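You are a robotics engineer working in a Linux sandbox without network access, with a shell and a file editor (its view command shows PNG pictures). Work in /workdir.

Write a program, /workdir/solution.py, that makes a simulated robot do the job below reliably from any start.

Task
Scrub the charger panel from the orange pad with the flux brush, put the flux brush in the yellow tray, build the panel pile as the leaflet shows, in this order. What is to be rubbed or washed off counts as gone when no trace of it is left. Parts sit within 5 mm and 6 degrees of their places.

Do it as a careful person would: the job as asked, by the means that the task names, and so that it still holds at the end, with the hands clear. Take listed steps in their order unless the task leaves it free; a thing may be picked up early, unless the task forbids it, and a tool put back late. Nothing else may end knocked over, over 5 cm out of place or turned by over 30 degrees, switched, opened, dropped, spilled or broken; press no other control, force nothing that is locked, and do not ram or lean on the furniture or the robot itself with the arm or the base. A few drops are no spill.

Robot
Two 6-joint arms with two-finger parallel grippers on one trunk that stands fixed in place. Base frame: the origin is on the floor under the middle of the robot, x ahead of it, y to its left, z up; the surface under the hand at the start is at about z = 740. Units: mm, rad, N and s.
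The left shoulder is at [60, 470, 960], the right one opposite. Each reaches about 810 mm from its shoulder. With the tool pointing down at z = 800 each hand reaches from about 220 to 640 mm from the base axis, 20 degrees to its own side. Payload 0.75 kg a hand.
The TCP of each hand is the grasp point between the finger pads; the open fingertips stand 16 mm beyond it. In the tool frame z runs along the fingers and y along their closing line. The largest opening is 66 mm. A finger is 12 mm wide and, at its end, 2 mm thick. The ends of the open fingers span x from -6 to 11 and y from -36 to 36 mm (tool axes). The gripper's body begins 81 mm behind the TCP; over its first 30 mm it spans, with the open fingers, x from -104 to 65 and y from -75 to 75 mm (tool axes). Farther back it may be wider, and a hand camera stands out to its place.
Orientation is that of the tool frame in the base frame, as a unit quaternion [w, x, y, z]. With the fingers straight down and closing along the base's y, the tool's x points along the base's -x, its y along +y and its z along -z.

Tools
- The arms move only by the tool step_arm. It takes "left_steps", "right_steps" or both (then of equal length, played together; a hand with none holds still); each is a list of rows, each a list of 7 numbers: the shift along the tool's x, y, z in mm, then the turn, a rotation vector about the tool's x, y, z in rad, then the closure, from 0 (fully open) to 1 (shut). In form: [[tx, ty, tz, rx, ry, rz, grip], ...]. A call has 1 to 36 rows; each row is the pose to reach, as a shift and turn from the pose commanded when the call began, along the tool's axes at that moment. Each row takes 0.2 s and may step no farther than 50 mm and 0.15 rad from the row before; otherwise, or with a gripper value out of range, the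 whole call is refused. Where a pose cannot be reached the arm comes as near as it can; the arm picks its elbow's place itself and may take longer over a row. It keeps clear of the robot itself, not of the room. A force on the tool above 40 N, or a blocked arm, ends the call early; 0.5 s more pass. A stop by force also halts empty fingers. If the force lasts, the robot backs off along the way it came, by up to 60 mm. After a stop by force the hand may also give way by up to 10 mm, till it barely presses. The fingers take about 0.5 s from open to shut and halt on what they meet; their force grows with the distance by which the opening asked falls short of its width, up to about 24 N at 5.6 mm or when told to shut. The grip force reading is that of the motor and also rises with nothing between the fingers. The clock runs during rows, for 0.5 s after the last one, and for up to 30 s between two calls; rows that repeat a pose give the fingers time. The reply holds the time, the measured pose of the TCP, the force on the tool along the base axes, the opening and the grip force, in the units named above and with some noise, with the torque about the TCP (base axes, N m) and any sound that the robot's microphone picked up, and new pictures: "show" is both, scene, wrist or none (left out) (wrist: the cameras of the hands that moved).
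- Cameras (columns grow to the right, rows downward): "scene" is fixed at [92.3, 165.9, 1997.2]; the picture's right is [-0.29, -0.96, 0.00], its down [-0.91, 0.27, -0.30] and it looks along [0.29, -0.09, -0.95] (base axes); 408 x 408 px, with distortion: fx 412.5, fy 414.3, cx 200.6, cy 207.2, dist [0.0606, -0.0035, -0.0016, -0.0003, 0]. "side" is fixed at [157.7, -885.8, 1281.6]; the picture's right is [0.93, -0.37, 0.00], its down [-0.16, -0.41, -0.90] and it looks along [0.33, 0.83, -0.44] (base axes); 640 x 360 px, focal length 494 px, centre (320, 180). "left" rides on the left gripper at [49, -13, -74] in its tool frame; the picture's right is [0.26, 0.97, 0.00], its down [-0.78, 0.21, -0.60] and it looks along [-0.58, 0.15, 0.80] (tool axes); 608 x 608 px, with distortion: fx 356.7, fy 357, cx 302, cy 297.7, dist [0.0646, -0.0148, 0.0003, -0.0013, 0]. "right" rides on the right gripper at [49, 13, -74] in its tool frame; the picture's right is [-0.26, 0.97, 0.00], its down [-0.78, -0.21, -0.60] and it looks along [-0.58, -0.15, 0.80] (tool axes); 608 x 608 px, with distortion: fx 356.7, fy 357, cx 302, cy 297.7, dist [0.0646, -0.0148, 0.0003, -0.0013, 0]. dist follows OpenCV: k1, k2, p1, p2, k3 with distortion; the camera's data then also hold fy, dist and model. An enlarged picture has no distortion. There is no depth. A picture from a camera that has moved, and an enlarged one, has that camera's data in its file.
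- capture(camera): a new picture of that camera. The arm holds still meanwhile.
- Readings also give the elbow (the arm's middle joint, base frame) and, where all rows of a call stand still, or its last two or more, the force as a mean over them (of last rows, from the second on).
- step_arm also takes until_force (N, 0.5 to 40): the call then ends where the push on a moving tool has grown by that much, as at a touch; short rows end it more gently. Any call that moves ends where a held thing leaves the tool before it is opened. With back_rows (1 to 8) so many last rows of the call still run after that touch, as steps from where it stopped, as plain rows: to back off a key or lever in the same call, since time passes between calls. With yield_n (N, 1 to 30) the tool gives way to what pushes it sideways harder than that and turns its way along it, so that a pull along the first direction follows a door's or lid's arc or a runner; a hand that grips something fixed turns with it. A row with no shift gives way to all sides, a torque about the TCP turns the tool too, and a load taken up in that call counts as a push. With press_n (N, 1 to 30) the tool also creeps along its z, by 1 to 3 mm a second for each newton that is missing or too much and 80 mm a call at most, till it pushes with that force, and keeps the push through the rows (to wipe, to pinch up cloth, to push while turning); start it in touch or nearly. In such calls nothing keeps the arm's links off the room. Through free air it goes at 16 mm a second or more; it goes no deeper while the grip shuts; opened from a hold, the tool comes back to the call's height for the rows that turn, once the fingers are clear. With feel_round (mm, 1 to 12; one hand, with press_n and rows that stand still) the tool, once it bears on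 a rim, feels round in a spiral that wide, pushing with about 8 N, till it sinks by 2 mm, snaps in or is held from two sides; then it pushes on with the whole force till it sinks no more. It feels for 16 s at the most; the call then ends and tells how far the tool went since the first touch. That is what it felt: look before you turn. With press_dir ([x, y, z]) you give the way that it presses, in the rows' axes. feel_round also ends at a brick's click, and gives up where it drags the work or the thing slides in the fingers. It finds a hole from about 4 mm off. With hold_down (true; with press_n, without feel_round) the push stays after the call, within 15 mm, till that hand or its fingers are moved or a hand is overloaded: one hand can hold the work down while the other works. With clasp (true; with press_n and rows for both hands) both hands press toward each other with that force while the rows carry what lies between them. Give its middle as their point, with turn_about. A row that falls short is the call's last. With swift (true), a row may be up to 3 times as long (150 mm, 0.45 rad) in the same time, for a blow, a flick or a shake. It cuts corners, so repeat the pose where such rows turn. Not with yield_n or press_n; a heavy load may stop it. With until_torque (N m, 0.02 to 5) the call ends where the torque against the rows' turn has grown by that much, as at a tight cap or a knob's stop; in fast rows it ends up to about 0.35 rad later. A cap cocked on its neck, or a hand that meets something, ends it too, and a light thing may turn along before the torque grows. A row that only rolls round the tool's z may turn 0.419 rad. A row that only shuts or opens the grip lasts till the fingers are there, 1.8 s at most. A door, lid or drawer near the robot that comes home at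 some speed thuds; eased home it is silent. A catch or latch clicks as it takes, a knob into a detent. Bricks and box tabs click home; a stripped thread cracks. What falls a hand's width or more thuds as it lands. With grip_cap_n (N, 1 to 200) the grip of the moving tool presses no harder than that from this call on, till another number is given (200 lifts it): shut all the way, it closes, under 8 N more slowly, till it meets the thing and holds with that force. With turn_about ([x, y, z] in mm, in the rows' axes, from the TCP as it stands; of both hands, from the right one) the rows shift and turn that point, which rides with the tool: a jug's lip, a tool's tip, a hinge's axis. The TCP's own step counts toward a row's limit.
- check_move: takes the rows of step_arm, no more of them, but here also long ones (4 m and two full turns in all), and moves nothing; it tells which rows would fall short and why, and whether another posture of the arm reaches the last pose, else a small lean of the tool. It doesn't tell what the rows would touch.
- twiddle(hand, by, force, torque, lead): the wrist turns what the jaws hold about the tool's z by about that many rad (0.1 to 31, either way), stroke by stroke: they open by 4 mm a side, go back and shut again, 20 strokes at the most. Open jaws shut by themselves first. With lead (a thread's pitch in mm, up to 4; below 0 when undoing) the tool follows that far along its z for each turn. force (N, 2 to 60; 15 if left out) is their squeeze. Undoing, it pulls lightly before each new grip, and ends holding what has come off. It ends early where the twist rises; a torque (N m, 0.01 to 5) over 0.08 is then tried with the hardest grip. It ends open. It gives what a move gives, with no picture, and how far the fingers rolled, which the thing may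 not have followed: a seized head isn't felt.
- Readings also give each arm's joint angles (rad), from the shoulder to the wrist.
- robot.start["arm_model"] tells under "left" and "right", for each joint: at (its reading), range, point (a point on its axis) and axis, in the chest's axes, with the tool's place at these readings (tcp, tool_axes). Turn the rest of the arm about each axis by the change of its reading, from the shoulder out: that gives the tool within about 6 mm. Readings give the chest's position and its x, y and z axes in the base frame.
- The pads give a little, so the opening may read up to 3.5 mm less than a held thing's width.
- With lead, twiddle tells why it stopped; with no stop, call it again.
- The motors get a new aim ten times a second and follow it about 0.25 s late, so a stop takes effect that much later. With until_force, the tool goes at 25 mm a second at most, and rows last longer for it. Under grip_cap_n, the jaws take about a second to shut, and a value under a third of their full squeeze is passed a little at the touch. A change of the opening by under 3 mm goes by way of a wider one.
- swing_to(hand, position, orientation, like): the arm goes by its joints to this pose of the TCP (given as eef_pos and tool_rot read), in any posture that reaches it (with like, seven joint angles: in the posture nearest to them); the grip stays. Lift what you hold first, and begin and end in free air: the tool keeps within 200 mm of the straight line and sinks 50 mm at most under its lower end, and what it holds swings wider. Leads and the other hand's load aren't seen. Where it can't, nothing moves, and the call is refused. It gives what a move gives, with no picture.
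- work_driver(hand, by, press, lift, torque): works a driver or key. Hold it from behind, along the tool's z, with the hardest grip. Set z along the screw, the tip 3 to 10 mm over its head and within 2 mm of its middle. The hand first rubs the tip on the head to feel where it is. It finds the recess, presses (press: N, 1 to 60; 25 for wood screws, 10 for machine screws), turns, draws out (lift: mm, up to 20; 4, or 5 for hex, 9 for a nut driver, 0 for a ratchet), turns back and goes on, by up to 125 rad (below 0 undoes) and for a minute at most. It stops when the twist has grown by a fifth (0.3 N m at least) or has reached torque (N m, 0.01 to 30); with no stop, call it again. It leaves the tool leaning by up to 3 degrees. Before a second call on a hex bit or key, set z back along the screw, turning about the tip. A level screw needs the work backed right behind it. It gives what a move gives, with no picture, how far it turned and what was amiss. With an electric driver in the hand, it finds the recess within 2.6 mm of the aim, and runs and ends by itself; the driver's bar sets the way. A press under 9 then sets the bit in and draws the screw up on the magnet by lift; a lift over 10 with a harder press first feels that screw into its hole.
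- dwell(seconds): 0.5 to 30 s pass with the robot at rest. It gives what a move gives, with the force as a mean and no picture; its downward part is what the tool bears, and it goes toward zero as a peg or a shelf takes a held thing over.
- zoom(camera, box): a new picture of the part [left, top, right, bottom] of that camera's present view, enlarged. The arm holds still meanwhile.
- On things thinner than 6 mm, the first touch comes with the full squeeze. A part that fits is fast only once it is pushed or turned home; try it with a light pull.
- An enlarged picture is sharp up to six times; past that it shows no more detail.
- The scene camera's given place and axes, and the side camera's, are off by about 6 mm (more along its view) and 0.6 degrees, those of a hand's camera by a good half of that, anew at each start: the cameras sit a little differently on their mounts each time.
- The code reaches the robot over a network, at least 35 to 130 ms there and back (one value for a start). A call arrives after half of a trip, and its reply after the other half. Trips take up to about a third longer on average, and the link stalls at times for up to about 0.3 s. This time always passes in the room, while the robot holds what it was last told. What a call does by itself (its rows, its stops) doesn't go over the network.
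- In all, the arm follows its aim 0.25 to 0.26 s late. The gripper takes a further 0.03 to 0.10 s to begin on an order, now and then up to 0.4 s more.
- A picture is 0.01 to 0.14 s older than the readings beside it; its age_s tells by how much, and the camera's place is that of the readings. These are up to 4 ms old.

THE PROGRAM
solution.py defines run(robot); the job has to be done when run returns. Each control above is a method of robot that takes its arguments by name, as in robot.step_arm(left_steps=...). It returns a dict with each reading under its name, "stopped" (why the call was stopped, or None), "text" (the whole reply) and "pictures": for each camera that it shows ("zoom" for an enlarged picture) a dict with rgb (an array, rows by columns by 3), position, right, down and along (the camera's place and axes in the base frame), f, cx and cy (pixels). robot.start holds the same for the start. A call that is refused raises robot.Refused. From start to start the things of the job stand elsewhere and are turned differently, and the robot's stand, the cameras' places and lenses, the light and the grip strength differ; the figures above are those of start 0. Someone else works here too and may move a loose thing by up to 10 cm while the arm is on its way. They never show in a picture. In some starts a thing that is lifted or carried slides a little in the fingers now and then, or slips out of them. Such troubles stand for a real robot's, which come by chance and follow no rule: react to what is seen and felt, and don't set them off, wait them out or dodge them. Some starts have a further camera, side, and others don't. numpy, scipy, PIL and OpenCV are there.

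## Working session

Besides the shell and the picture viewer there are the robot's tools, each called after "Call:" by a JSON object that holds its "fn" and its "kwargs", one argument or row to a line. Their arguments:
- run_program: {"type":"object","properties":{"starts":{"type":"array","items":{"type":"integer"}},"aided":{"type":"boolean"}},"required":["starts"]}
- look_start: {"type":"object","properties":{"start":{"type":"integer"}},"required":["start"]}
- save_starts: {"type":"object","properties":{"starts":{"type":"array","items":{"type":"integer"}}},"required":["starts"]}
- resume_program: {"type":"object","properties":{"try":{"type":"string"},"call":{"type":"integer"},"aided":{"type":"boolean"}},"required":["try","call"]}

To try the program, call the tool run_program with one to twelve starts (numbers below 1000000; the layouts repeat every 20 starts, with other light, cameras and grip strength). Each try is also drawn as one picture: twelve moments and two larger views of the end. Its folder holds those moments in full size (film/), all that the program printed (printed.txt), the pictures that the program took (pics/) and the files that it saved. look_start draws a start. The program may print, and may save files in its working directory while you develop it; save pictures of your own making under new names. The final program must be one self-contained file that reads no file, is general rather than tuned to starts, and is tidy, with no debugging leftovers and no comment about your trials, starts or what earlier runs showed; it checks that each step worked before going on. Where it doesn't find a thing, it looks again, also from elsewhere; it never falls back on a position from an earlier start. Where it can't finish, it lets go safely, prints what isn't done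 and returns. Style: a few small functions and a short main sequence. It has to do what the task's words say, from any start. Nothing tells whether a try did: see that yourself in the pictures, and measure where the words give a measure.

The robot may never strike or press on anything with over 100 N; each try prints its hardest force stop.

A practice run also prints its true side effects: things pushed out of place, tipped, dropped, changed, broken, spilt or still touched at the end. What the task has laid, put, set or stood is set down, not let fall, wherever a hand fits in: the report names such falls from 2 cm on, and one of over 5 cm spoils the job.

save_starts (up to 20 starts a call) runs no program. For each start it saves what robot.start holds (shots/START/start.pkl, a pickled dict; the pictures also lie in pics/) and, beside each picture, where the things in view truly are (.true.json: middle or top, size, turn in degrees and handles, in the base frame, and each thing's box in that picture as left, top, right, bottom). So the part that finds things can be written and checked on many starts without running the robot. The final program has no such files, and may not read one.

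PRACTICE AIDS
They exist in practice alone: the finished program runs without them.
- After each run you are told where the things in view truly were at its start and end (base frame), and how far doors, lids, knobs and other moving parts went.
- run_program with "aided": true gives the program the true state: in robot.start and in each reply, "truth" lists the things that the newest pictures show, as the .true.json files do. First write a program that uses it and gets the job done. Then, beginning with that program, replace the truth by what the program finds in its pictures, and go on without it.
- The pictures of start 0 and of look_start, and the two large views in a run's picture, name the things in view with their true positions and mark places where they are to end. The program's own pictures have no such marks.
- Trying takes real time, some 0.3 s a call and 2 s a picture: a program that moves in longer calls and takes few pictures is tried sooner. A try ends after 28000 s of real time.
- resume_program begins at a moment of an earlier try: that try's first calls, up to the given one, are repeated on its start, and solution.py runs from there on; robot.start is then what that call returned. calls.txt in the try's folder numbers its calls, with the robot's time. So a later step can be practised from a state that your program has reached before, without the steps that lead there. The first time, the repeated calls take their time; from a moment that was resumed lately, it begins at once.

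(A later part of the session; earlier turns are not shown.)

```bash
cd /workdir && cat src/a_base.py src/b_models.py src/c_vision.py
```

```text
import itertools
from dataclasses import dataclass, replace
from functools import partial

import cv2
import numpy as np
from scipy.optimize import least_squares
from scipy.spatial.transform import Rotation

BENCH = 740.0
DEG = np.pi / 180
UP = np.array([0.0, 0.0, 1.0])


class Trouble(Exception):
    """A step did not work."""


# ---------------------------------------------------------------- poses

def rot(vector):
    return cv2.Rodrigues(np.asarray(vector, float))[0]


def pose(shift=(0, 0, 0), turn=(0, 0, 0)):
    T = np.eye(4)
    T[:3, :3], T[:3, 3] = rot(turn), shift
    return T


def flat(x, y, yaw, z=BENCH):
    return pose((x, y, z), (0, 0, yaw))


def axes(point, z, y):
    """The frame at a point with this z axis and a y axis as near to the given one as can be."""
    z = np.asarray(z, float) / np.linalg.norm(z)
    x = np.cross(y, z) / np.linalg.norm(np.cross(y, z))
    return np.vstack([np.c_[x, np.cross(z, x), z, point], [0, 0, 0, 1]])


def inv(T):
    return np.linalg.inv(T)


def twist(T):
    """Shift and rotation vector of a pose."""
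    return np.r_[T[:3, 3], Rotation.from_matrix(T[:3, :3]).as_rotvec()]


def apply(T, points):
    return np.asarray(points, float) @ T[:3, :3].T + T[:3, 3]


def yaw_of(T):
    return np.arctan2(T[1, 0], T[0, 0])


def slope(T):
    return np.hypot(*T[2, :2])


def raised(T, height):
    return pose((0, 0, height)) @ T


def distance(A, B):
    return np.linalg.norm(A[:3, 3] - B[:3, 3])


def spread(mm, degrees):
    return np.r_[np.broadcast_to(mm, 3), np.broadcast_to(degrees, 3) * DEG].astype(float)


# ---------------------------------------------------------------- what the things look like

TEAL, BLACK = (25, 100, 120), (34, 36, 42)
BOARD, PANEL, LAYER, FLOOR, TRAY, PAD = 1.6, 17.6, 18.2, 6.0, 4.0, 5.0
THICK = {'separator': 2.0, 'cover': 4.0}


@dataclass
class Model:
    parts: list        # coloured prisms, to draw it
    marks: list        # points that show well in a picture
    blocks: list       # boxes (low corner, high corner) to keep clear of
    back: tuple = ()   # further parts, and other marks, for a view of its underside


@dataclass(eq=False)
class Thing:
    kind: str
    T: np.ndarray
    doubted: np.ndarray = None     # its pose when a picture last seemed to show it gone
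    fallen: bool = False           # it lies on other things or leans on them

    @property
    def model(self):
        return MODELS[self.kind]

    def seen_from(self, C):
        """The parts to draw and the marks to look for."""
        if self.model.back and (C - self.T)[:3, 3] @ self.T[:3, 2] < 0:
            return self.model.parts + self.model.back[0], self.model.back[1]
        return self.model.parts, self.model.marks

    def off_its_face(self, way):
        """Its pose moved so far along the normal that points up."""
        return self.T @ pose((0, 0, way * np.sign(self.T[2, 2])))

    def shell(self, gap=25):
        """Points all over the outside of the thing, in its own frame."""
        return np.array([point for low, high in self.model.blocks for point in itertools.product(
            *(np.linspace(a, b, 2 + int((b - a) / gap)) for a, b in zip(low, high)))])


def rect(x, y, length, width):
    return np.array([[-1, -1], [1, -1], [1, 1], [-1, 1]]) * [length / 2, width / 2] + [x, y]


def disc(x, y, radius):
    angles = np.arange(12) * np.pi / 6
    return np.c_[np.cos(angles), np.sin(angles)] * radius + [x, y]


def level(outline, z):
    return np.c_[outline, np.full(len(outline), z)]


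def grid(xs, ys, z):
    return np.dstack(np.meshgrid(xs, ys, z, indexing='ij'))


def prism(outline, low, high, top, side=None, bottom=None, lean=(0, 0)):
    corners = np.r_[level(outline, low), level(np.add(outline, lean), high)]
    return corners, top, side or top, bottom or side or top


def rim(outline, z, gap):
    """Evenly spaced points round an outline."""
    return [point for a, b in zip(level(outline, z), np.roll(level(outline, z), -1, 0))
            for point in np.linspace(a, b, max(1, round(np.linalg.norm(b - a) / gap)), endpoint=False)]


def panel_back(x):
    """The chips on the solder side of one board."""
    large = [(-7.2, 22.3, 6.2, 4.4), (11.8, 20.4, 4.6, 4.6), (5.4, -30, 4.4, 3.4)]
    small = [(-11, 32), (-7.5, 32), (-4, 32), (-14, 28), (-14, 25), (1, 28), (7.5, 26), (15, 27), (1.5, 21), (0, 16), (-13.5, 14), (-10, 13),
             (-6.5, 12), (-3, 13), (7, 14), (10.5, 13), (14, 14), (12, 9), (-11.5, 7.5), (-7, 6), (-2, 7.5), (-3, 3), (-4, -9), (2.5, -9), (6, -10),
             (9, -14), (-10, -12), (-10, -15.5), (-10, -18.5), (-10, -22), (-14.5, -14), (-14.5, -20), (-4.5, -19), (0, -23), (-5, -25), (-11, -31)]
    chips = [rect(*chip) + [x, 0] for chip in large + [(*at, 2, 2) for at in small]]
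    return [prism(chip, -0.4, -0.2, (50, 62, 70)) for chip in chips], [(x + dx, y, -0.4) for dx, y, *_ in large + small[1::8]]


def panel_model():
    dark, slot = (45, 48, 52), (15, 50, 60)
    parts = [prism(rect(0, 0, 160, 86), 0, BOARD, (170, 170, 138), (110, 110, 85), (45, 185, 200))]
    marks = rim(rect(0, 0, 160, 86), BOARD / 2, 27)
    back = [], list(marks)
    for x in (-60, -20, 20, 60):
        parts += [prism(rect(x + 3, -8, 14, 20), BOARD, 5, dark),
                  prism(rect(x + 3, -8, 18.4, 16), 3, 15, (75, 88, 55)),
                  prism(rect(x + 3, -8, 16, 14), 15, 15.5, dark),
                  prism(rect(x + 3, -8, 10.8, 10.6), 15.5, 16.4, (200, 215, 130)),
                  prism(rect(x - 14.5, -7, 4.6, 6.5), BOARD, 5, dark),
                  prism(rect(x, 15.5, 9.4, 6.6), BOARD, 5, dark)]
        marks += [(x + 3 + dx, -8 + dy, 16.4) for dx in (-5.4, 5.4) for dy in (-5.3, 5.3)]
        marks += [(x - 14.5, -7, 5), (x, 15.5, 5), (x + 15.5, 1, 10), (x + 15.5, -7.5, 10), (x - 1.5, -28.5, 10)]
        for dx, y, radius, height, sleeve in ((-10, -31.1, 4.9, 14.6, (35, 105, 95)), (2, 27, 4.9, 17.1, (62, 62, 82)),
                                              (12.9, 21, 4.9, 17.1, (62, 62, 82)), (-10, 16, 2.5, 9.6, (62, 70, 85))):
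            parts += [prism(disc(x + dx, y, radius), BOARD, height - 0.1, sleeve),
                      prism(disc(x + dx, y, radius * 0.7), height - 0.1, height, (175, 190, 212))]
            marks.append((x + dx, y, height))
        parts += [prism(rect(x + dx, y, 2.8, 5.8), 4, 10, (35, 85, 170)) for dx, y in ((15.5, 1), (15.5, -7.5), (-1.5, -28.5))]
        cuts, ends = [rect(x - 10.8, 35, 8, 2.8)], [(x + 20, y) for y in (-35, -11, 37) if x < 60]
        if ends:
            cuts += [rect(x + 20, -23, 2, 24), [(x + 19.7, -5), (x + 20.3, -5), (x + 21.5, 37), (x + 18.5, 37)]]
        parts += [prism(cut, BOARD, BOARD + 0.1, slot) for cut in cuts]
        marks += [(*end, BOARD) for end in ends]
        chips, spots = panel_back(x)
        back = back[0] + chips + [prism(cut, -0.1, 0, slot) for cut in cuts], back[1] + spots + [(*end, 0) for end in ends]
    return Model(parts, marks, [((-80, -43, 0), (80, 43, PANEL))], back)


def carrier_model():
    parts = [prism(rect(0, 0, 216, 202), 0, FLOOR, (48, 48, 55), BLACK),
             prism(rect(0, -96, 62, 4.5), FLOOR, FLOOR + 0.1, (150, 150, 155))]
    marks, blocks = rim(rect(0, 0, 216, 202), FLOOR / 2, 18), [((-108, -101, 0), (108, 101, FLOOR))]
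    for sx, sy in itertools.product((-1, 1), repeat=2):
        for wing, flare in ((rect(92.5 * sx, 96.5 * sy, 25, 3), (0, 4 * sy)), (rect(103.5 * sx, 85.5 * sy, 3, 25), (4 * sx, 0))):
            parts += [prism(wing, z, z + 16, BLACK) for z in (FLOOR, 20, 36, 52)] + [prism(wing, 68, 76, BLACK, lean=flare)]
            both = np.r_[wing, wing + flare]
            blocks.append(((*both.min(0), 0), (*both.max(0), 76)))
    return Model(parts, marks, blocks)


def brush_model():
    spine = np.array([(-91, 24.5), (-5, 6), (17, -9), (26, -11.7), (92, -11.7)])
    half = np.array([[0, 6.2], [0, 6.6], [0, 6], [0, 5], [0, 5]])
    parts = [prism(rect(57, -24, 61, 15.5), -4, 4, (40, 42, 46))]
    for share, top, colour in ((1, 2, (26, 32, 38)), (0.6, 6, (58, 64, 72))):
        low, high = spine - half * share, spine + half * share
        parts += [prism([low[i], low[i + 1], high[i + 1], high[i]], top - 4, top, colour) for i in range(4)]
    bristles = [(26.3, -21), (26.3, -32), (87.5, -32), (87.5, -21), (92, -16)]
    marks = rim(np.r_[(spine - half)[:3], bristles, (spine + half)[::-1]], 0, 10)
    return Model(parts, marks, [((-91, 8, -7), (-45, 31, 7)), ((-45, -16, -7), (26, 20, 7)), ((26, -31.5, -7), (92, -7, 7))])


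def tray_model():
    walls = [rect(s * 50, 0, 4, 236) for s in (-1, 1)] + [rect(0, s * 117.5, 101, 4) for s in (-1, 1)]
    parts = [prism(rect(0, 0, 100, 235), 0, TRAY, (185, 165, 25))] + [prism(w, 0, 20, (200, 180, 40), (150, 130, 20)) for w in walls]
    return Model(parts, rim(rect(0, 0, 105, 240), 20, 25), [((*w.min(0), 0), (*w.max(0), 20)) for w in walls] + [((-50, -117, 0), (50, 117, 1))])


def holder_model():
    prongs = [rect(x + dx, y, 3, 22) for x in (-40, 0, 40) for dx in (-4, 4) for y in (-66, 66)]
    parts = [prism(rect(0, 0, 104, 180), 0, 5, (80, 90, 108))] + [prism(p, 5, 45, (70, 82, 95)) for p in prongs]
    return Model(parts, rim(rect(0, 0, 104, 180), 5, 30), [((-52, -90, 0), (52, 90, 45))])


def slab_model(length, width, low, high, face, edge, gap=22):
    outline = rect(0, 0, length, width)
    return Model([prism(outline, low, high, face, edge, face)], rim(outline, (low + high) / 2, gap),
                 [((-length / 2, -width / 2, low), (length / 2, width / 2, high))])


MODELS = {'panel': panel_model(), 'carrier': carrier_model(), 'brush': brush_model(), 'tray': tray_model(),
          'holder': holder_model(), 'pad': slab_model(190, 100, 0, PAD, (160, 80, 42), (120, 60, 30)),
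          'separator': slab_model(200, 186, -1, 1, (150, 170, 192), (185, 200, 220)),
          'cover': slab_model(200, 186, -2, 2, (110, 98, 75), (150, 135, 110)),
          'leaflet': slab_model(420, 297, -3, 0, (175, 185, 195), (175, 185, 195), 40)}
ON_ITS_SIDE = pose((0, 0, 7))
PARTS_DOWN = pose((0, 0, PANEL), (np.pi, 0, 0))
RESTING = {'panel': [np.eye(4), PARTS_DOWN], 'brush': [ON_ITS_SIDE, ON_ITS_SIDE @ pose(turn=(np.pi, 0, 0))],
           'separator': [pose((0, 0, 1))], 'cover': [pose((0, 0, 2))]}
LEANING = pose((0, 67.5, 132), (63 * DEG, 0, 0))
RACK = [('holder', np.eye(4))] + [(kind, axes((x + 93 * tilt, 0, 98), (1, 0, -tilt), (0, 0, 1))) for kind, x, tilt in
                                  (('separator', 40, 0.033), ('separator', 0, 0.033), ('cover', -40, 0.0))]


# ---------------------------------------------------------------- seeing

@dataclass
class View:
    """A picture without distortion, its camera matrix and the camera's pose."""
    rgb: np.ndarray
    K: np.ndarray
    C: np.ndarray
    hidden: np.ndarray = None

    @classmethod
    def of(cls, picture, C, blockers=()):
        """Blockers are balls (x, y, z, radius) that stand in the way."""
        K = np.array([[picture['f'], 0, picture['cx']], [0, picture.get('fy', picture['f']), picture['cy']], [0, 0, 1]], float)
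        rgb = np.asarray(picture['rgb'], np.uint8)
        maps = cv2.initUndistortRectifyMap(K, np.array(picture.get('dist', [0] * 5), float), None, K, rgb.shape[1::-1], cv2.CV_32FC2)
        view = cls(cv2.remap(rgb, maps[0], None, cv2.INTER_CUBIC), K, C)
        view.hidden = cv2.remap(np.zeros(rgb.shape[:2], np.uint8), maps[0], None, cv2.INTER_NEAREST, borderValue=1)
        for ball in blockers:
            depth = (ball[:3] - C[:3, 3]) @ C[:3, 2]
            if depth > ball[3] + 5:
                cv2.circle(view.hidden, view.pixels(ball[:3]).astype(int).tolist(), int(ball[3] * K[0, 0] / depth), 1, -1)
        return view

    def pixels(self, points):
        local = (np.asarray(points) - self.C[:3, 3]) @ self.C[:3, :3]
        return local[..., :2] / np.maximum(local[..., 2:], 1) * self.K[[0, 1], [0, 1]] + self.K[:2, 2]

    def colours(self, points):
        """The picture's colours at a grid of points."""
        return np.float32(cv2.remap(self.rgb, np.float32(self.pixels(points)), None, cv2.INTER_LINEAR))

    def turned(self, C, K, size):
        """What a camera in the same place sees that is turned to C and has the matrix K."""
        H = K @ C[:3, :3].T @ self.C[:3, :3] @ inv(self.K)
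        blur = max(0.01, 0.4 * self.K[0, 0] / K[0, 0])
        rgb = cv2.warpPerspective(cv2.GaussianBlur(self.rgb, (0, 0), blur), H, size, borderValue=TEAL)
        return View(rgb, K, C, cv2.warpPerspective(self.hidden, H, size, flags=cv2.INTER_NEAREST, borderValue=1))

    def changed_since(self, before):
        """The picture with all hidden that looks, but for light and shade, as it did in an earlier one of the same fixed camera."""
        old = replace(before, C=self.C).turned(self.C, self.K, self.rgb.shape[1::-1])
        ratio = np.subtract(*(np.log(cv2.GaussianBlur(np.float32(view.rgb), (0, 0), 0.7) + 25) for view in (self, old)))
        ratio -= np.median(ratio, axis=(0, 1))
        changed = np.uint8(np.maximum(np.ptp(ratio, axis=2), np.abs(ratio).max(2) / 3) > 0.13)
        changed = cv2.erode(cv2.dilate(changed, np.ones((3, 3))), np.ones((3, 3)))
        return replace(self, hidden=self.hidden | (changed == 0))

    def reduced(self, points, fineness=1.9):
        """The picture made so small that the nearer ones of these points have about so many pixels to the mm."""
        scale = np.clip(self.K[0, 0] / np.percentile(np.linalg.norm(points - self.C[:3, 3], axis=1), 25) / fineness, 1, 2.2)
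        size = tuple(int(length / scale) for length in self.rgb.shape[1::-1])
        return self.turned(self.C, self.K / [[scale], [scale], [1]], size) if scale > 1.1 else self

    def facing(self, point, reach, step, along=None):
        """A square view round a point, `reach` mm to each side, `step` mm to the pixel."""
        C = axes(self.C[:3, 3], point - self.C[:3, 3] if along is None else along, self.C[:3, 1] if along is None else (0, -1, 0))
        local, size = apply(inv(C), point), int(2 * reach / step)
        f = local[2] / step
        K = np.array([[f, 0, size / 2 - local[0] / step], [0, f, size / 2 - local[1] / step], [0, 0, 1]])
        return self.turned(C, K, (size, size))


def draw(view, things, fine=3):
    """The things as this camera would see them on the bench, and which of them each pixel shows (from 1)."""
    rows, columns = view.rgb.shape[:2]
    image, jobs = np.full((rows * fine, columns * fine, 4), (*TEAL, 0), np.uint8), []
    for number, thing in enumerate(things, 1):
        height = round(thing.T[2, 3] + 100 * thing.fallen, 1)
        for corners, *colours in thing.seen_from(view.C)[0]:
            points = apply(thing.T, corners)
            offsets = points - view.C[:3, 3]
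            if (offsets @ view.C[:3, 2]).min() > 5:
                jobs.append((height + np.sign(thing.T[2, 2]) * round(corners[:, 2].mean(), 1), -np.linalg.norm(offsets.mean(0)), number, points, colours))
    for _, _, number, points, (top, side, bottom) in sorted(jobs, key=lambda job: job[:2]):
        corners = np.round(((view.pixels(points) + 0.5) * fine - 0.5) * 16).astype(np.int32)
        low, high = np.split(corners, 2)
        cv2.fillConvexPoly(image, cv2.convexHull(corners), (*side, number), shift=4)
        if cv2.contourArea(high, True) < 0:
            cv2.fillConvexPoly(image, high, (*top, number), shift=4)
        if cv2.contourArea(low, True) > 0:
            cv2.fillConvexPoly(image, low, (*bottom, number), shift=4)
    rgb = cv2.resize(image[..., :3], (columns, rows), interpolation=cv2.INTER_AREA)
    return cv2.GaussianBlur(rgb, (0, 0), 0.7), image[fine // 2::fine, fine // 2::fine, 3]


def moved(things, D):
    return [replace(thing, T=D @ thing.T) for thing in things]


def likeness(view, things, margin=3):
    """How well a drawing of the things fits the picture at each shift; the middle of the map is no shift."""
    drawn, owner = draw(view, things, 2)
    mask = cv2.dilate((owner > 0).astype(np.uint8), np.ones((2 * margin + 1,) * 2))
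    x, y, w, h = cv2.boundingRect(mask)
    if min(w, h) < 4:
        return np.zeros(owner.shape, np.float32)
    real = np.where(view.hidden[..., None] > 0, np.uint8(TEAL), view.rgb)
    rows, columns = owner.shape
    real = cv2.copyMakeBorder(real, *[max(rows, columns) // 2 + 1] * 4, cv2.BORDER_CONSTANT, value=TEAL)
    real = real[y + 1:y + h + rows, x + 1:x + w + columns].astype(np.float32)
    weight = mask[y:y + h, x:x + w].astype(np.float32)
    patch = drawn[y:y + h, x:x + w].astype(np.float32)
    patch = (patch - patch[weight > 0].mean(0)) * weight[..., None]
    sums = [cv2.matchTemplate(np.ascontiguousarray(layer), weight, cv2.TM_CCORR) for layer in (*cv2.split(real), (real ** 2).sum(2))]
    variance = sums[3] - sum(s ** 2 for s in sums[:3]) / weight.sum()
    energy = (patch ** 2).sum()
    return cv2.matchTemplate(real, patch, cv2.TM_CCORR) / np.sqrt(energy * np.maximum(variance, 0.2 * energy))


def search(view, things, centre, reach, turns, step, along=None):
    """Rough matches, best first, as (score, motion): the things turn about the line of sight and shift across it."""
    size = max(np.linalg.norm(apply(t.T, t.shell()) - centre, axis=1).max() for t in things)
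    small = view.facing(centre, reach + size, step, along)
    hub, found = pose(centre) @ pose(turn=twist(small.C)[3:]), []
    for turn in turns:
        spin = hub @ pose(turn=(0, 0, turn)) @ inv(hub)
        scores = likeness(small, moved(things, spin))
        for row, column in np.argwhere((scores > 0.25) & (scores == cv2.dilate(scores, np.ones((9, 9))))):
            shift = (np.array([column, row]) - len(scores) // 2) * step
            if np.abs(shift).max() <= reach:
                found.append((float(scores[row, column]), pose(hub[:3, :2] @ shift) @ spin))
    return sorted(found, key=lambda item: -item[0])


def detail(rgb):
    """A picture's sharp changes of colour and brightness, without its soft shadows."""
    logs = np.log(np.float32(rgb) + 50)
    logs -= 0.7 * logs.mean(2, keepdims=True)
    return cv2.GaussianBlur(logs, (0, 0), 1.0) - cv2.GaussianBlur(logs, (0, 0), 3.8)


def agreement(view, things, others=()):
    """How well the things explain those details of the picture that the others don't, 1 at best."""
    (drawn, owner), bare = draw(view, [*things, *others]), detail(draw(view, others)[0])
    mask = cv2.dilate(np.uint8((owner > 0) & (owner <= len(things))), np.ones((5, 5))) > view.hidden
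    a, b = (detail(drawn) - bare)[mask], (detail(view.rgb) - bare)[mask]
    return (a * b).sum() / np.sqrt((a * a).sum() * (b * b).sum() + 1e-9)


def match_patch(real, patch, reach):
    """Where a patch lies in a piece of picture, and a matrix that drops the direction in which it can't tell."""
    scores = cv2.matchTemplate(real, patch, cv2.TM_CCOEFF_NORMED)
    away = (np.mgrid[-reach:reach + 1, -reach:reach + 1] ** 2).sum(0) / reach ** 2
    row, column = np.unravel_index(np.argmax((scores - 0.03 * away)[1:-1, 1:-1]), (2 * reach - 1,) * 2)
    s = scores[row:row + 3, column:column + 3]
    if s[1, 1] < 0.45:
        return None
    mixed = (s[2, 2] + s[0, 0] - s[0, 2] - s[2, 0]) / 4
    bend = -np.array([[s[1, 2] + s[1, 0] - 2 * s[1, 1], mixed], [mixed, s[2, 1] + s[0, 1] - 2 * s[1, 1]]])
    finer = np.clip(np.linalg.pinv(bend, 0.1) @ [s[1, 2] - s[1, 0], s[2, 1] - s[0, 1]] / 2, -1, 1)
    slopes = np.reshape(np.gradient(patch.astype(float), axis=(1, 0)), (2, -1))
    strength, directions = np.linalg.eigh(slopes @ slopes.T)
    return finer + [column + 1 - reach, row + 1 - reach], (directions * np.sqrt(np.clip(strength / strength[1] * 1.15 - 0.15, 0, 1))).T


def match(view, things, others, reach, half=9):
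    """The marks found in the picture, as (thing's index, mark, pixel, weight), and how many were in sight.
    What lies loose in the carrier doesn't tell where the carrier is."""
    drawn, owner = draw(view, things + others)
    pad, found, visible = half + reach, [], 0
    real, drawn = cv2.copyMakeBorder(detail(view.rgb), *[pad] * 4, cv2.BORDER_CONSTANT), detail(drawn)
    for index, thing in enumerate(things[:1] if things[0].kind == 'carrier' else things):
        marks = thing.seen_from(view.C)[1]
        for mark, pixel in zip(marks, view.pixels(apply(thing.T, marks))):
            x, y = np.round(pixel).astype(int)
            if not (half <= x < drawn.shape[1] - half and half <= y < drawn.shape[0] - half):
                continue
            window = np.s_[y - half:y + half + 1, x - half:x + half + 1]
            if view.hidden[window].any() or drawn[window].std() < 0.003 or index + 1 not in owner[y - 2:y + 3, x - 2:x + 3]:
                continue
            visible += 1
            hit = match_patch(real[y:y + 2 * pad + 1, x:x + 2 * pad + 1], drawn[window], reach)
            if hit:
                found.append((index, mark, pixel + hit[0], hit[1]))
    return [np.array(column) for column in zip(*found)], visible


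def misses(view, poses, matches):
    index, marks, pixels, weights = matches
    T = np.array(poses)[index]
    points = np.einsum('nij,nj->ni', T[:, :3, :3], marks) + T[:, :3, 3]
    return np.einsum('nij,nj->ni', weights, view.pixels(points) - pixels)


@dataclass
class Fit:
    D: np.ndarray            # the motion that takes the things to where they are seen
    matches: list = None
    good: int = 0
    visible: int = 0

    def holds(self, least=10, share=0.6):
        return self.good >= max(least, share * self.visible)


def fit(view, things, frame, sigma, others=(), start=np.eye(4), reaches=(10, 4, 3)):
    """Move the things together till their drawing fits the picture; sigma is their freedom along the frame's axes."""
    def motion(x):
        return frame @ pose(x[:3], x[3:]) @ back

    def errors(x):
        D = motion(x)
        return misses(view, [D @ thing.T for thing in things], matches)

    back = inv(frame)
    x = twist(back @ start @ frame)
    for reach in reaches:
        matches, visible = match(view, moved(things, motion(x)), list(others), reach)
        if not matches:
            return Fit(motion(x), visible=visible)
        for slack in (reach, reach / 2, 2, 1, 1):
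            trust = 2 / np.sqrt(1 + (errors(x) ** 2).sum(1, keepdims=True) / slack ** 2)
            at, *beside = [np.r_[(errors(y) * trust).ravel(), y / sigma] for y in x + np.eye(7, 6, -1) * 1e-5]
            x = x - np.linalg.lstsq((beside - at).T / 1e-5, at, rcond=None)[0]
    good = np.linalg.norm(errors(x), axis=1) < 2.8
    return Fit(motion(x), [column[good] for column in matches], int(good.sum()), visible)
```

```bash
cd /workdir && cat src/d_arm.py
```

```text
# ---------------------------------------------------------------- the arms

SIDE = {'left': 1.0, 'right': -1.0}
UPPER_ARM, CRANK, FOREARM, HAND = 305.85, 0.19595, 300.0, 199.7
LOW = np.array([-2.0, -1.5, 0.50, -2.9, 0.22, -2.9])
HIGH = np.array([2.2, 1.19, 2.8, 2.9, 2.08, 2.9])
SLACK = np.array([0.1, 0.025, 0.15, 0.1, 0.1, 0.1])
PARKED = np.array([1.85, -0.8, 2.25, 0.0, 1.6, 0.6])
LOOKOUT = np.array([0.75, -0.4, 1.75, 0.0, 1.65, 0.25])
FRICTION = np.array([2.0, 13.0, 6.0, 3.5, 4.0, 3.0]) / 1000
LEVER = np.array([550.0, 550.0, 400.0, 200.0, 200.0, 100.0])
WIDE = 66.0


def turns(axis, angles):
    """A stack of rotations about the y (1) or z (2) axis."""
    R = np.tile(np.eye(3), (len(angles), 1, 1))
    i, j = (axis + 1) % 3, (axis + 2) % 3
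    R[:, i, i] = R[:, j, j] = np.cos(angles)
    R[:, j, i], R[:, i, j] = np.sin(angles), -np.sin(angles)
    return R


def links(hand, q):
    """Shoulder, elbows, wrists and tool poses for a stack of joint vectors."""
    q = np.atleast_2d(q) * [-SIDE[hand], 1, 1, -SIDE[hand], 1, -SIDE[hand]]
    shoulder, waist = np.array([60, 470 * SIDE[hand], 960]), turns(2, q[:, 0])
    elbow = shoulder + UPPER_ARM * (waist @ turns(1, q[:, 1] + CRANK))[:, :, 2]
    forearm = waist @ turns(1, q[:, 1] + q[:, 2])
    wrist, T = elbow + FOREARM * forearm[:, :, 2], np.tile(np.eye(4), (len(q), 1, 1))
    T[:, :3, :3] = forearm @ turns(2, q[:, 3]) @ turns(1, q[:, 4]) @ turns(2, q[:, 5])
    T[:, :3, 3] = wrist + HAND * T[:, :3, 2]
    return shoulder, elbow, wrist, T


def forward(hand, q):
    return links(hand, q)[3][0]


def inverse(hand, T, slack=0.0):
    """The joints that put the tool at T, or None."""
    way = T[:3, 3] - HAND * T[:3, 2] - [60, 470 * SIDE[hand], 960]
    length, heading, sign = np.linalg.norm(way), np.arctan2(way[1], way[0]), -SIDE[hand]
    bend = np.arccos(np.clip((length ** 2 - UPPER_ARM ** 2 - FOREARM ** 2) / (2 * UPPER_ARM * FOREARM), -1, 1))
    lift = np.arccos(way[2] / length) - np.arctan2(FOREARM * np.sin(bend), UPPER_ARM + FOREARM * np.cos(bend))
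    M = (rot((0, 0, heading)) @ rot((0, lift + bend, 0))).T @ T[:3, :3]
    q = np.array([sign * heading, lift - CRANK, bend + CRANK, sign * np.arctan2(M[1, 2], M[0, 2]),
                  np.arccos(np.clip(M[2, 2], -1, 1)), sign * np.arctan2(M[2, 1], -M[2, 0])])
    return q if np.all(q > LOW - slack) and np.all(q < HIGH + slack) else None


def outreach(q):
    """How far the wrist is out from the shoulder's axis."""
    return UPPER_ARM * np.sin(q[1] + CRANK) + FOREARM * np.sin(q[1] + q[2])


def sag(q):
    """How far each joint hangs behind its command under the arm's weight."""
    return np.array([0, 3.2e-5 * outreach(q), 0.0075, 0, 0, 0])


def finger_balls(opening):
    return np.array([(x + sx * wide, sy * (opening / 2 + out), z, radius) for sx in (-1, 1) for sy in (-1, 1)
                     for x, wide, out, z, radius in ((2.5, 3, 1, 13, 3), (2, 5, 2, 7, 3.5), (2, 7, 3.5, 0, 4), (2, 9, 5.5, -9, 5),
                                                     (1, 11, 8, -19, 6), (1, 14, 10, -30, 8), (0, 16, 12, -44, 10), (0, 14, 14, -62, 12))])


def body_balls(hand):
    rail = [(x, y, z, 8) for x in (-14, 14) for y in np.linspace(-69, 69, 9) for z in (-87, -101)]
    lens = [(55, -14.5 * SIDE[hand], -86, 12), (35, -12 * SIDE[hand], -92, 8), (26, 25, -104, 7), (26, -25, -104, 7)]
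    return np.array(rail + lens + [(-98, 0, -122, 25), (-72, 0, -130, 24), (-45, 0, -130, 18), (-10, 0, -123, 32), (0, 0, -160, 36)])


def gaps(balls, blocks):
    """For each set of balls, the least gap to any of the blocks (inverse poses, half sizes)."""
    back, half = blocks
    local = np.abs(np.einsum('bij,npj->npbi', back[:, :3, :3], balls[..., :3], optimize=True) + back[:, :3, 3]) - half
    outside = np.linalg.norm(np.maximum(local, 0), axis=-1) + np.minimum(local.max(-1), 0)
    return (outside.min(-1) - balls[..., 3]).min(-1)


def between(A, B, mm=8.0, rad=0.04):
    """Poses on the straight way from A to B, without A."""
    turn = twist(inv(A) @ B)[3:]
    count = int(max(distance(A, B) / mm, np.linalg.norm(turn) / rad)) + 1
    return [pose((B[:3, 3] - A[:3, 3]) * k) @ A @ pose(turn=turn * k) for k in np.arange(1, count + 1) / count]


def joint_line(a, b, mm=25.0):
    return np.linspace(a, b, 2 + int(np.abs(b - a) @ LEVER / mm))


class Arm:
    def __init__(self, cell, hand):
        self.cell, self.hand = cell, hand
        self.errors = np.zeros(12)           # offsets of the six joints and of the camera on its mount
        self.mount = inv(self.read_pose()) @ camera_pose(cell.robot.start['pictures'][hand])
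        self.sent = self.read_joints()
        self.bias, self.band = np.zeros(6), FRICTION.copy()
        self.heading = np.zeros(6)
        self.opening, self.width = WIDE, 0.0
        self.held = self.hold = self.in_hand = self.came_from = None

    def reading(self, name):
        return self.cell.reply[f'{self.hand}_{name}']

    def read_pose(self):
        return pose(self.reading('eef_pos'), Rotation.from_quat(np.roll(self.reading('tool_rot'), -1)).as_rotvec())

    def read_joints(self):
        return np.delete(np.array(self.reading('joint angles'), float), 2)

    @property
    def q(self):
        return self.read_joints() + self.errors[:6]

    @property
    def tool(self):
        return forward(self.hand, self.q)

    def camera(self, joints, errors):
        return forward(self.hand, joints + errors[:6]) @ self.mount @ pose(errors[6:9], errors[9:])

    def balls(self, q, opening=None, load=None, skip=0):
        """The arm as balls (x, y, z, radius) for a stack of joint vectors, without the first `skip` rings of the fingers."""
        fingers = finger_balls(self.opening if opening is None else opening).reshape(4, -1, 4)[:, skip:].reshape(-1, 4)
        local = np.vstack([fingers, body_balls(self.hand)] + ([] if load is None else [level(load, 1.0)]))
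        shoulder, elbow, wrist, T = links(self.hand, q)
        points = [np.einsum('nij,pj->npi', T[:, :3, :3], local[:, :3]) + T[:, None, :3, 3]]
        points += [(a + (b - a) * k)[:, None] for a, b in ((wrist, elbow), (elbow, shoulder)) for k in np.arange(6) / 6]
        radii = np.r_[local[:, 3], [36] * 6, [45] * 6]
        return np.dstack([np.hstack(points), np.tile(radii, (len(T), 1))])

    def boxes(self):
        """The arm as it stands, as boxes (frame, low corner, high corner)."""
        shoulder, elbow, wrist, T = (np.squeeze(part) for part in links(self.hand, self.q))
        rings = finger_balls(self.opening).reshape(4, -1, 4).swapaxes(0, 1).reshape(-1, 4)
        parts = np.split(rings, [16, 24]) + np.split(body_balls(self.hand), [36, 38, 43])
        limbs = [(axes(a, b - a, np.cross(wrist - elbow, elbow - shoulder)), (-r, -r, -r), (r, r, np.linalg.norm(b - a) + r))
                 for a, b, r in ((wrist, elbow, 36), (elbow, shoulder, 45))]
        return limbs + [(T, (part[:, :3] - part[:, 3:]).min(0), (part[:, :3] + part[:, 3:]).max(0)) for part in parts]

    def clearance(self, q, blocks, **how):
        """The least gap to the blocks, of the hand to its own arm and of the wrist to the shoulder's axis, for a stack of joint vectors."""
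        balls = self.balls(q, **how)
        hand, own = balls[:, :-14, None], balls[:, None, -10:]
        inner = (np.linalg.norm(hand[..., :3] - own[..., :3], axis=-1) - hand[..., 3] - own[..., 3]).min((1, 2))
        return np.min([gaps(balls, blocks), inner + 15, outreach(np.atleast_2d(q).T) - 65], axis=0)

    def load(self):
        return None if self.held is None else apply(self.in_hand, self.held.shell())

    def send(self, commands, openings):
        """Play joint commands as rows."""
        poses = links(self.hand, commands)[3]
        while len(poses):
            back, rows = inv(forward(self.hand, self.sent)), []
            while len(rows) < min(36, len(poses)) and (not rows or np.linalg.norm(rows[-1][3:6]) < 2.2):
                rows.append([*map(float, twist(back @ poses[len(rows)])), float(1 - openings[len(rows)] / WIDE)])
            stopped = self.cell.call('step_arm', **{f'{self.hand}_steps': rows})['stopped']
            count = len(rows)
            self.sent, self.opening = commands[count - 1], openings[count - 1]
            if stopped or np.abs(self.read_joints() - self.sent).max() > 0.13:
                self.take_over()
                raise Trouble(f'the {self.hand} arm stopped: {stopped or "it fell short"}')
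            poses, commands, openings = poses[count:], commands[count:], openings[count:]

    def take_over(self):
        """Command the place where the arm stands, so that later rows start from a known pose."""
        self.sent, self.heading = self.read_joints() - sag(self.q), np.zeros(6)
        T = forward(self.hand, self.sent)
        self.cell.call('swing_to', hand=self.hand, position=T[:3, 3].tolist(), like=np.insert(self.sent, 2, 0).tolist(),
                       orientation=np.roll(Rotation.from_matrix(T[:3, :3]).as_quat(), 1).tolist())

    def follow(self, path, openings=None, pace=1.0, dead=0.25):
        """Go through joint vectors; each joint's command leads by its sag and its friction."""
        openings = np.broadcast_to(self.opening if openings is None else openings, len(path))
        commands, grips, turned = [self.sent], [self.opening], self.q
        for q, opening in zip(path, openings):
            going = np.abs(q - turned) * LEVER > dead
            self.heading = np.where(going, np.sign(q - turned), self.heading)
            turned = np.where(going, q, turned)
            commands.append(q - self.errors[:6] - sag(q) + self.bias + self.heading * self.band)
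            grips.append(opening)
        commands, poses = np.array(commands), links(self.hand, commands)[3]
        rows = [max(distance(a, b) / 42, np.linalg.norm(twist(inv(a) @ b)[3:]) / 0.115, np.abs(p - q).max() / 0.2, abs(wider) / 40) / pace + 1e-6
                for a, b, p, q, wider in zip(poses, poses[1:], commands, commands[1:], np.diff(grips))]
        clock = np.r_[0, np.cumsum(rows)]
        ticks = np.linspace(0, clock[-1], int(clock[-1]) + 2)[1:]
        ticks = np.r_[ticks, ticks[-1]]
        self.send(np.array([np.interp(ticks, clock, column) for column in commands.T]).T, np.interp(ticks, clock, grips))

    def learn(self):
        """Note how far the command leads each joint that has just come to rest in free air."""
        seen = self.sent - self.read_joints() + sag(self.q)
        news = np.clip(seen - self.bias - self.heading * self.band, -0.012, 0.012) * np.abs(self.heading)
        self.bias = np.clip(self.bias + 0.55 * news, -0.02, 0.02)
        self.band = np.clip(self.band + 0.15 * news * self.heading, FRICTION / 2, FRICTION * 2)

    def settle(self, q, within=1.0, tries=5):
        for _ in range(tries):
            self.learn()
            off = twist(inv(self.tool) @ forward(self.hand, q))
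            if np.linalg.norm(off[:3]) < within and np.linalg.norm(off[3:]) < within * 0.006:
                break
            still = np.abs(q - self.q) * LEVER < 0.4 * within
            self.heading[still] = 0
            self.follow([np.where(still, self.q, q)], dead=0.01)

    def glide(self, *poses, openings=None, pace=0.5, within=None):
        """Move the tool on straight lines; with `within`, correct it till it is that many mm from the last pose."""
        legs = [between(A, B) for A, B in zip((self.tool,) + poses, poses)]
        path = [inverse(self.hand, T, SLACK) for leg in legs for T in leg]
        if any(q is None for q in path) or np.abs(np.diff([self.q] + path, axis=0)).max() > 1:
            raise Trouble(f'the {self.hand} arm cannot reach')
        if openings is not None:
            openings = np.interp(np.arange(len(path)) + 1, np.cumsum([0] + [len(leg) for leg in legs]), [self.opening, *openings])
        self.follow(path, openings, pace)
        if within:
            self.settle(path[-1], within)

    def grip(self, opening):
        self.send(np.array([self.sent] * 2), [opening] * 2)
        return self.reading('grip_width')

    def route(self, goal, margin=22):
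        """Joint vectors on a free way to the goal: straight, else up, across and down, else by way of random postures."""
        blocks, load, start = self.cell.blocks(self, [self.held], PANEL), self.load(), self.q
        ends = np.minimum(self.clearance([start, goal], blocks, load=load) - 2, margin)

        def free(a, b):
            path = joint_line(a, b)
            need = np.minimum(margin, np.minimum(*[gap + np.abs(path - end) @ LEVER / 25 for gap, end in zip(ends, (start, goal))]))
            return all(np.all(self.clearance(path[k::4], blocks, load=load) > need[k::4]) for k in range(min(4, len(path))))

        def plain_ways():
            yield [start, goal]
            poses = links(self.hand, [start, goal])[3]
            for top, inward in itertools.product(poses[:, 2, 3].max() + [5, 30, 60, 100], (0, 40)):
                yield [start, *(inverse(self.hand, pose((-inward, 0, top - T[2, 3])) @ T) for T in poses), goal]

        def effort(way):
            return (np.abs(np.diff(way, axis=0)) @ LEVER).sum() + (load is not None) * 3 * links(self.hand, way)[3][:, 2, 3].max()

        plain = (way for way in plain_ways() if all(q is not None for q in way) and all(map(free, way, way[1:])))
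        trees, rng, ways = ([[start]], [[goal]]), np.random.default_rng(0), list(itertools.islice(plain, 1))
        for attempt in range(0 if ways else 600):
            if ways and attempt > 25:
                break
            via = start + (goal - start) * rng.choice([0, 1, rng.random()]) + [0, -0.2, 0, 0, 0, 0]
            via = np.clip(via + rng.normal(size=6) * [0.4, 0.4, 0.4, 0.6, 0.5, 0.8] * min(1.5, 0.3 + attempt / 60), LOW, HIGH)
            if self.clearance(via, blocks, load=load)[0] < margin:
                continue
            nearest = [[tree[0]] + sorted(tree[1:], key=lambda way: np.abs(way[-1] - via) @ LEVER)[:2] for tree in trees]
            grown = [next((way + [via] for way in near if free(way[-1], via)), None) for near in nearest]
            if all(grown):
                ways.append(grown[0] + grown[1][-2::-1])
            for tree, way in zip(trees, grown):
                tree += [way] if way else []
        if not ways:
            raise Trouble(f'no free way for the {self.hand} arm')
        way = min(ways, key=effort)
        return np.vstack([joint_line(a, b, 15)[1:] for a, b in zip(way, way[1:])])

    def travel(self, goal, within=None, opening=None):
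        """Go to a pose or a joint vector round whatever is in the way."""
        goal = goal if goal.ndim == 1 else inverse(self.hand, goal, SLACK)
        if goal is None:
            raise Trouble(f'the {self.hand} arm cannot reach')
        self.follow(self.route(goal), opening)
        if within:
            self.settle(goal, within)

    def park(self):
        if np.abs(self.q - PARKED).max() > 0.15:
            self.travel(PARKED)


def camera_pose(picture):
    return axes(picture['position'], picture['along'], picture['down'])
```

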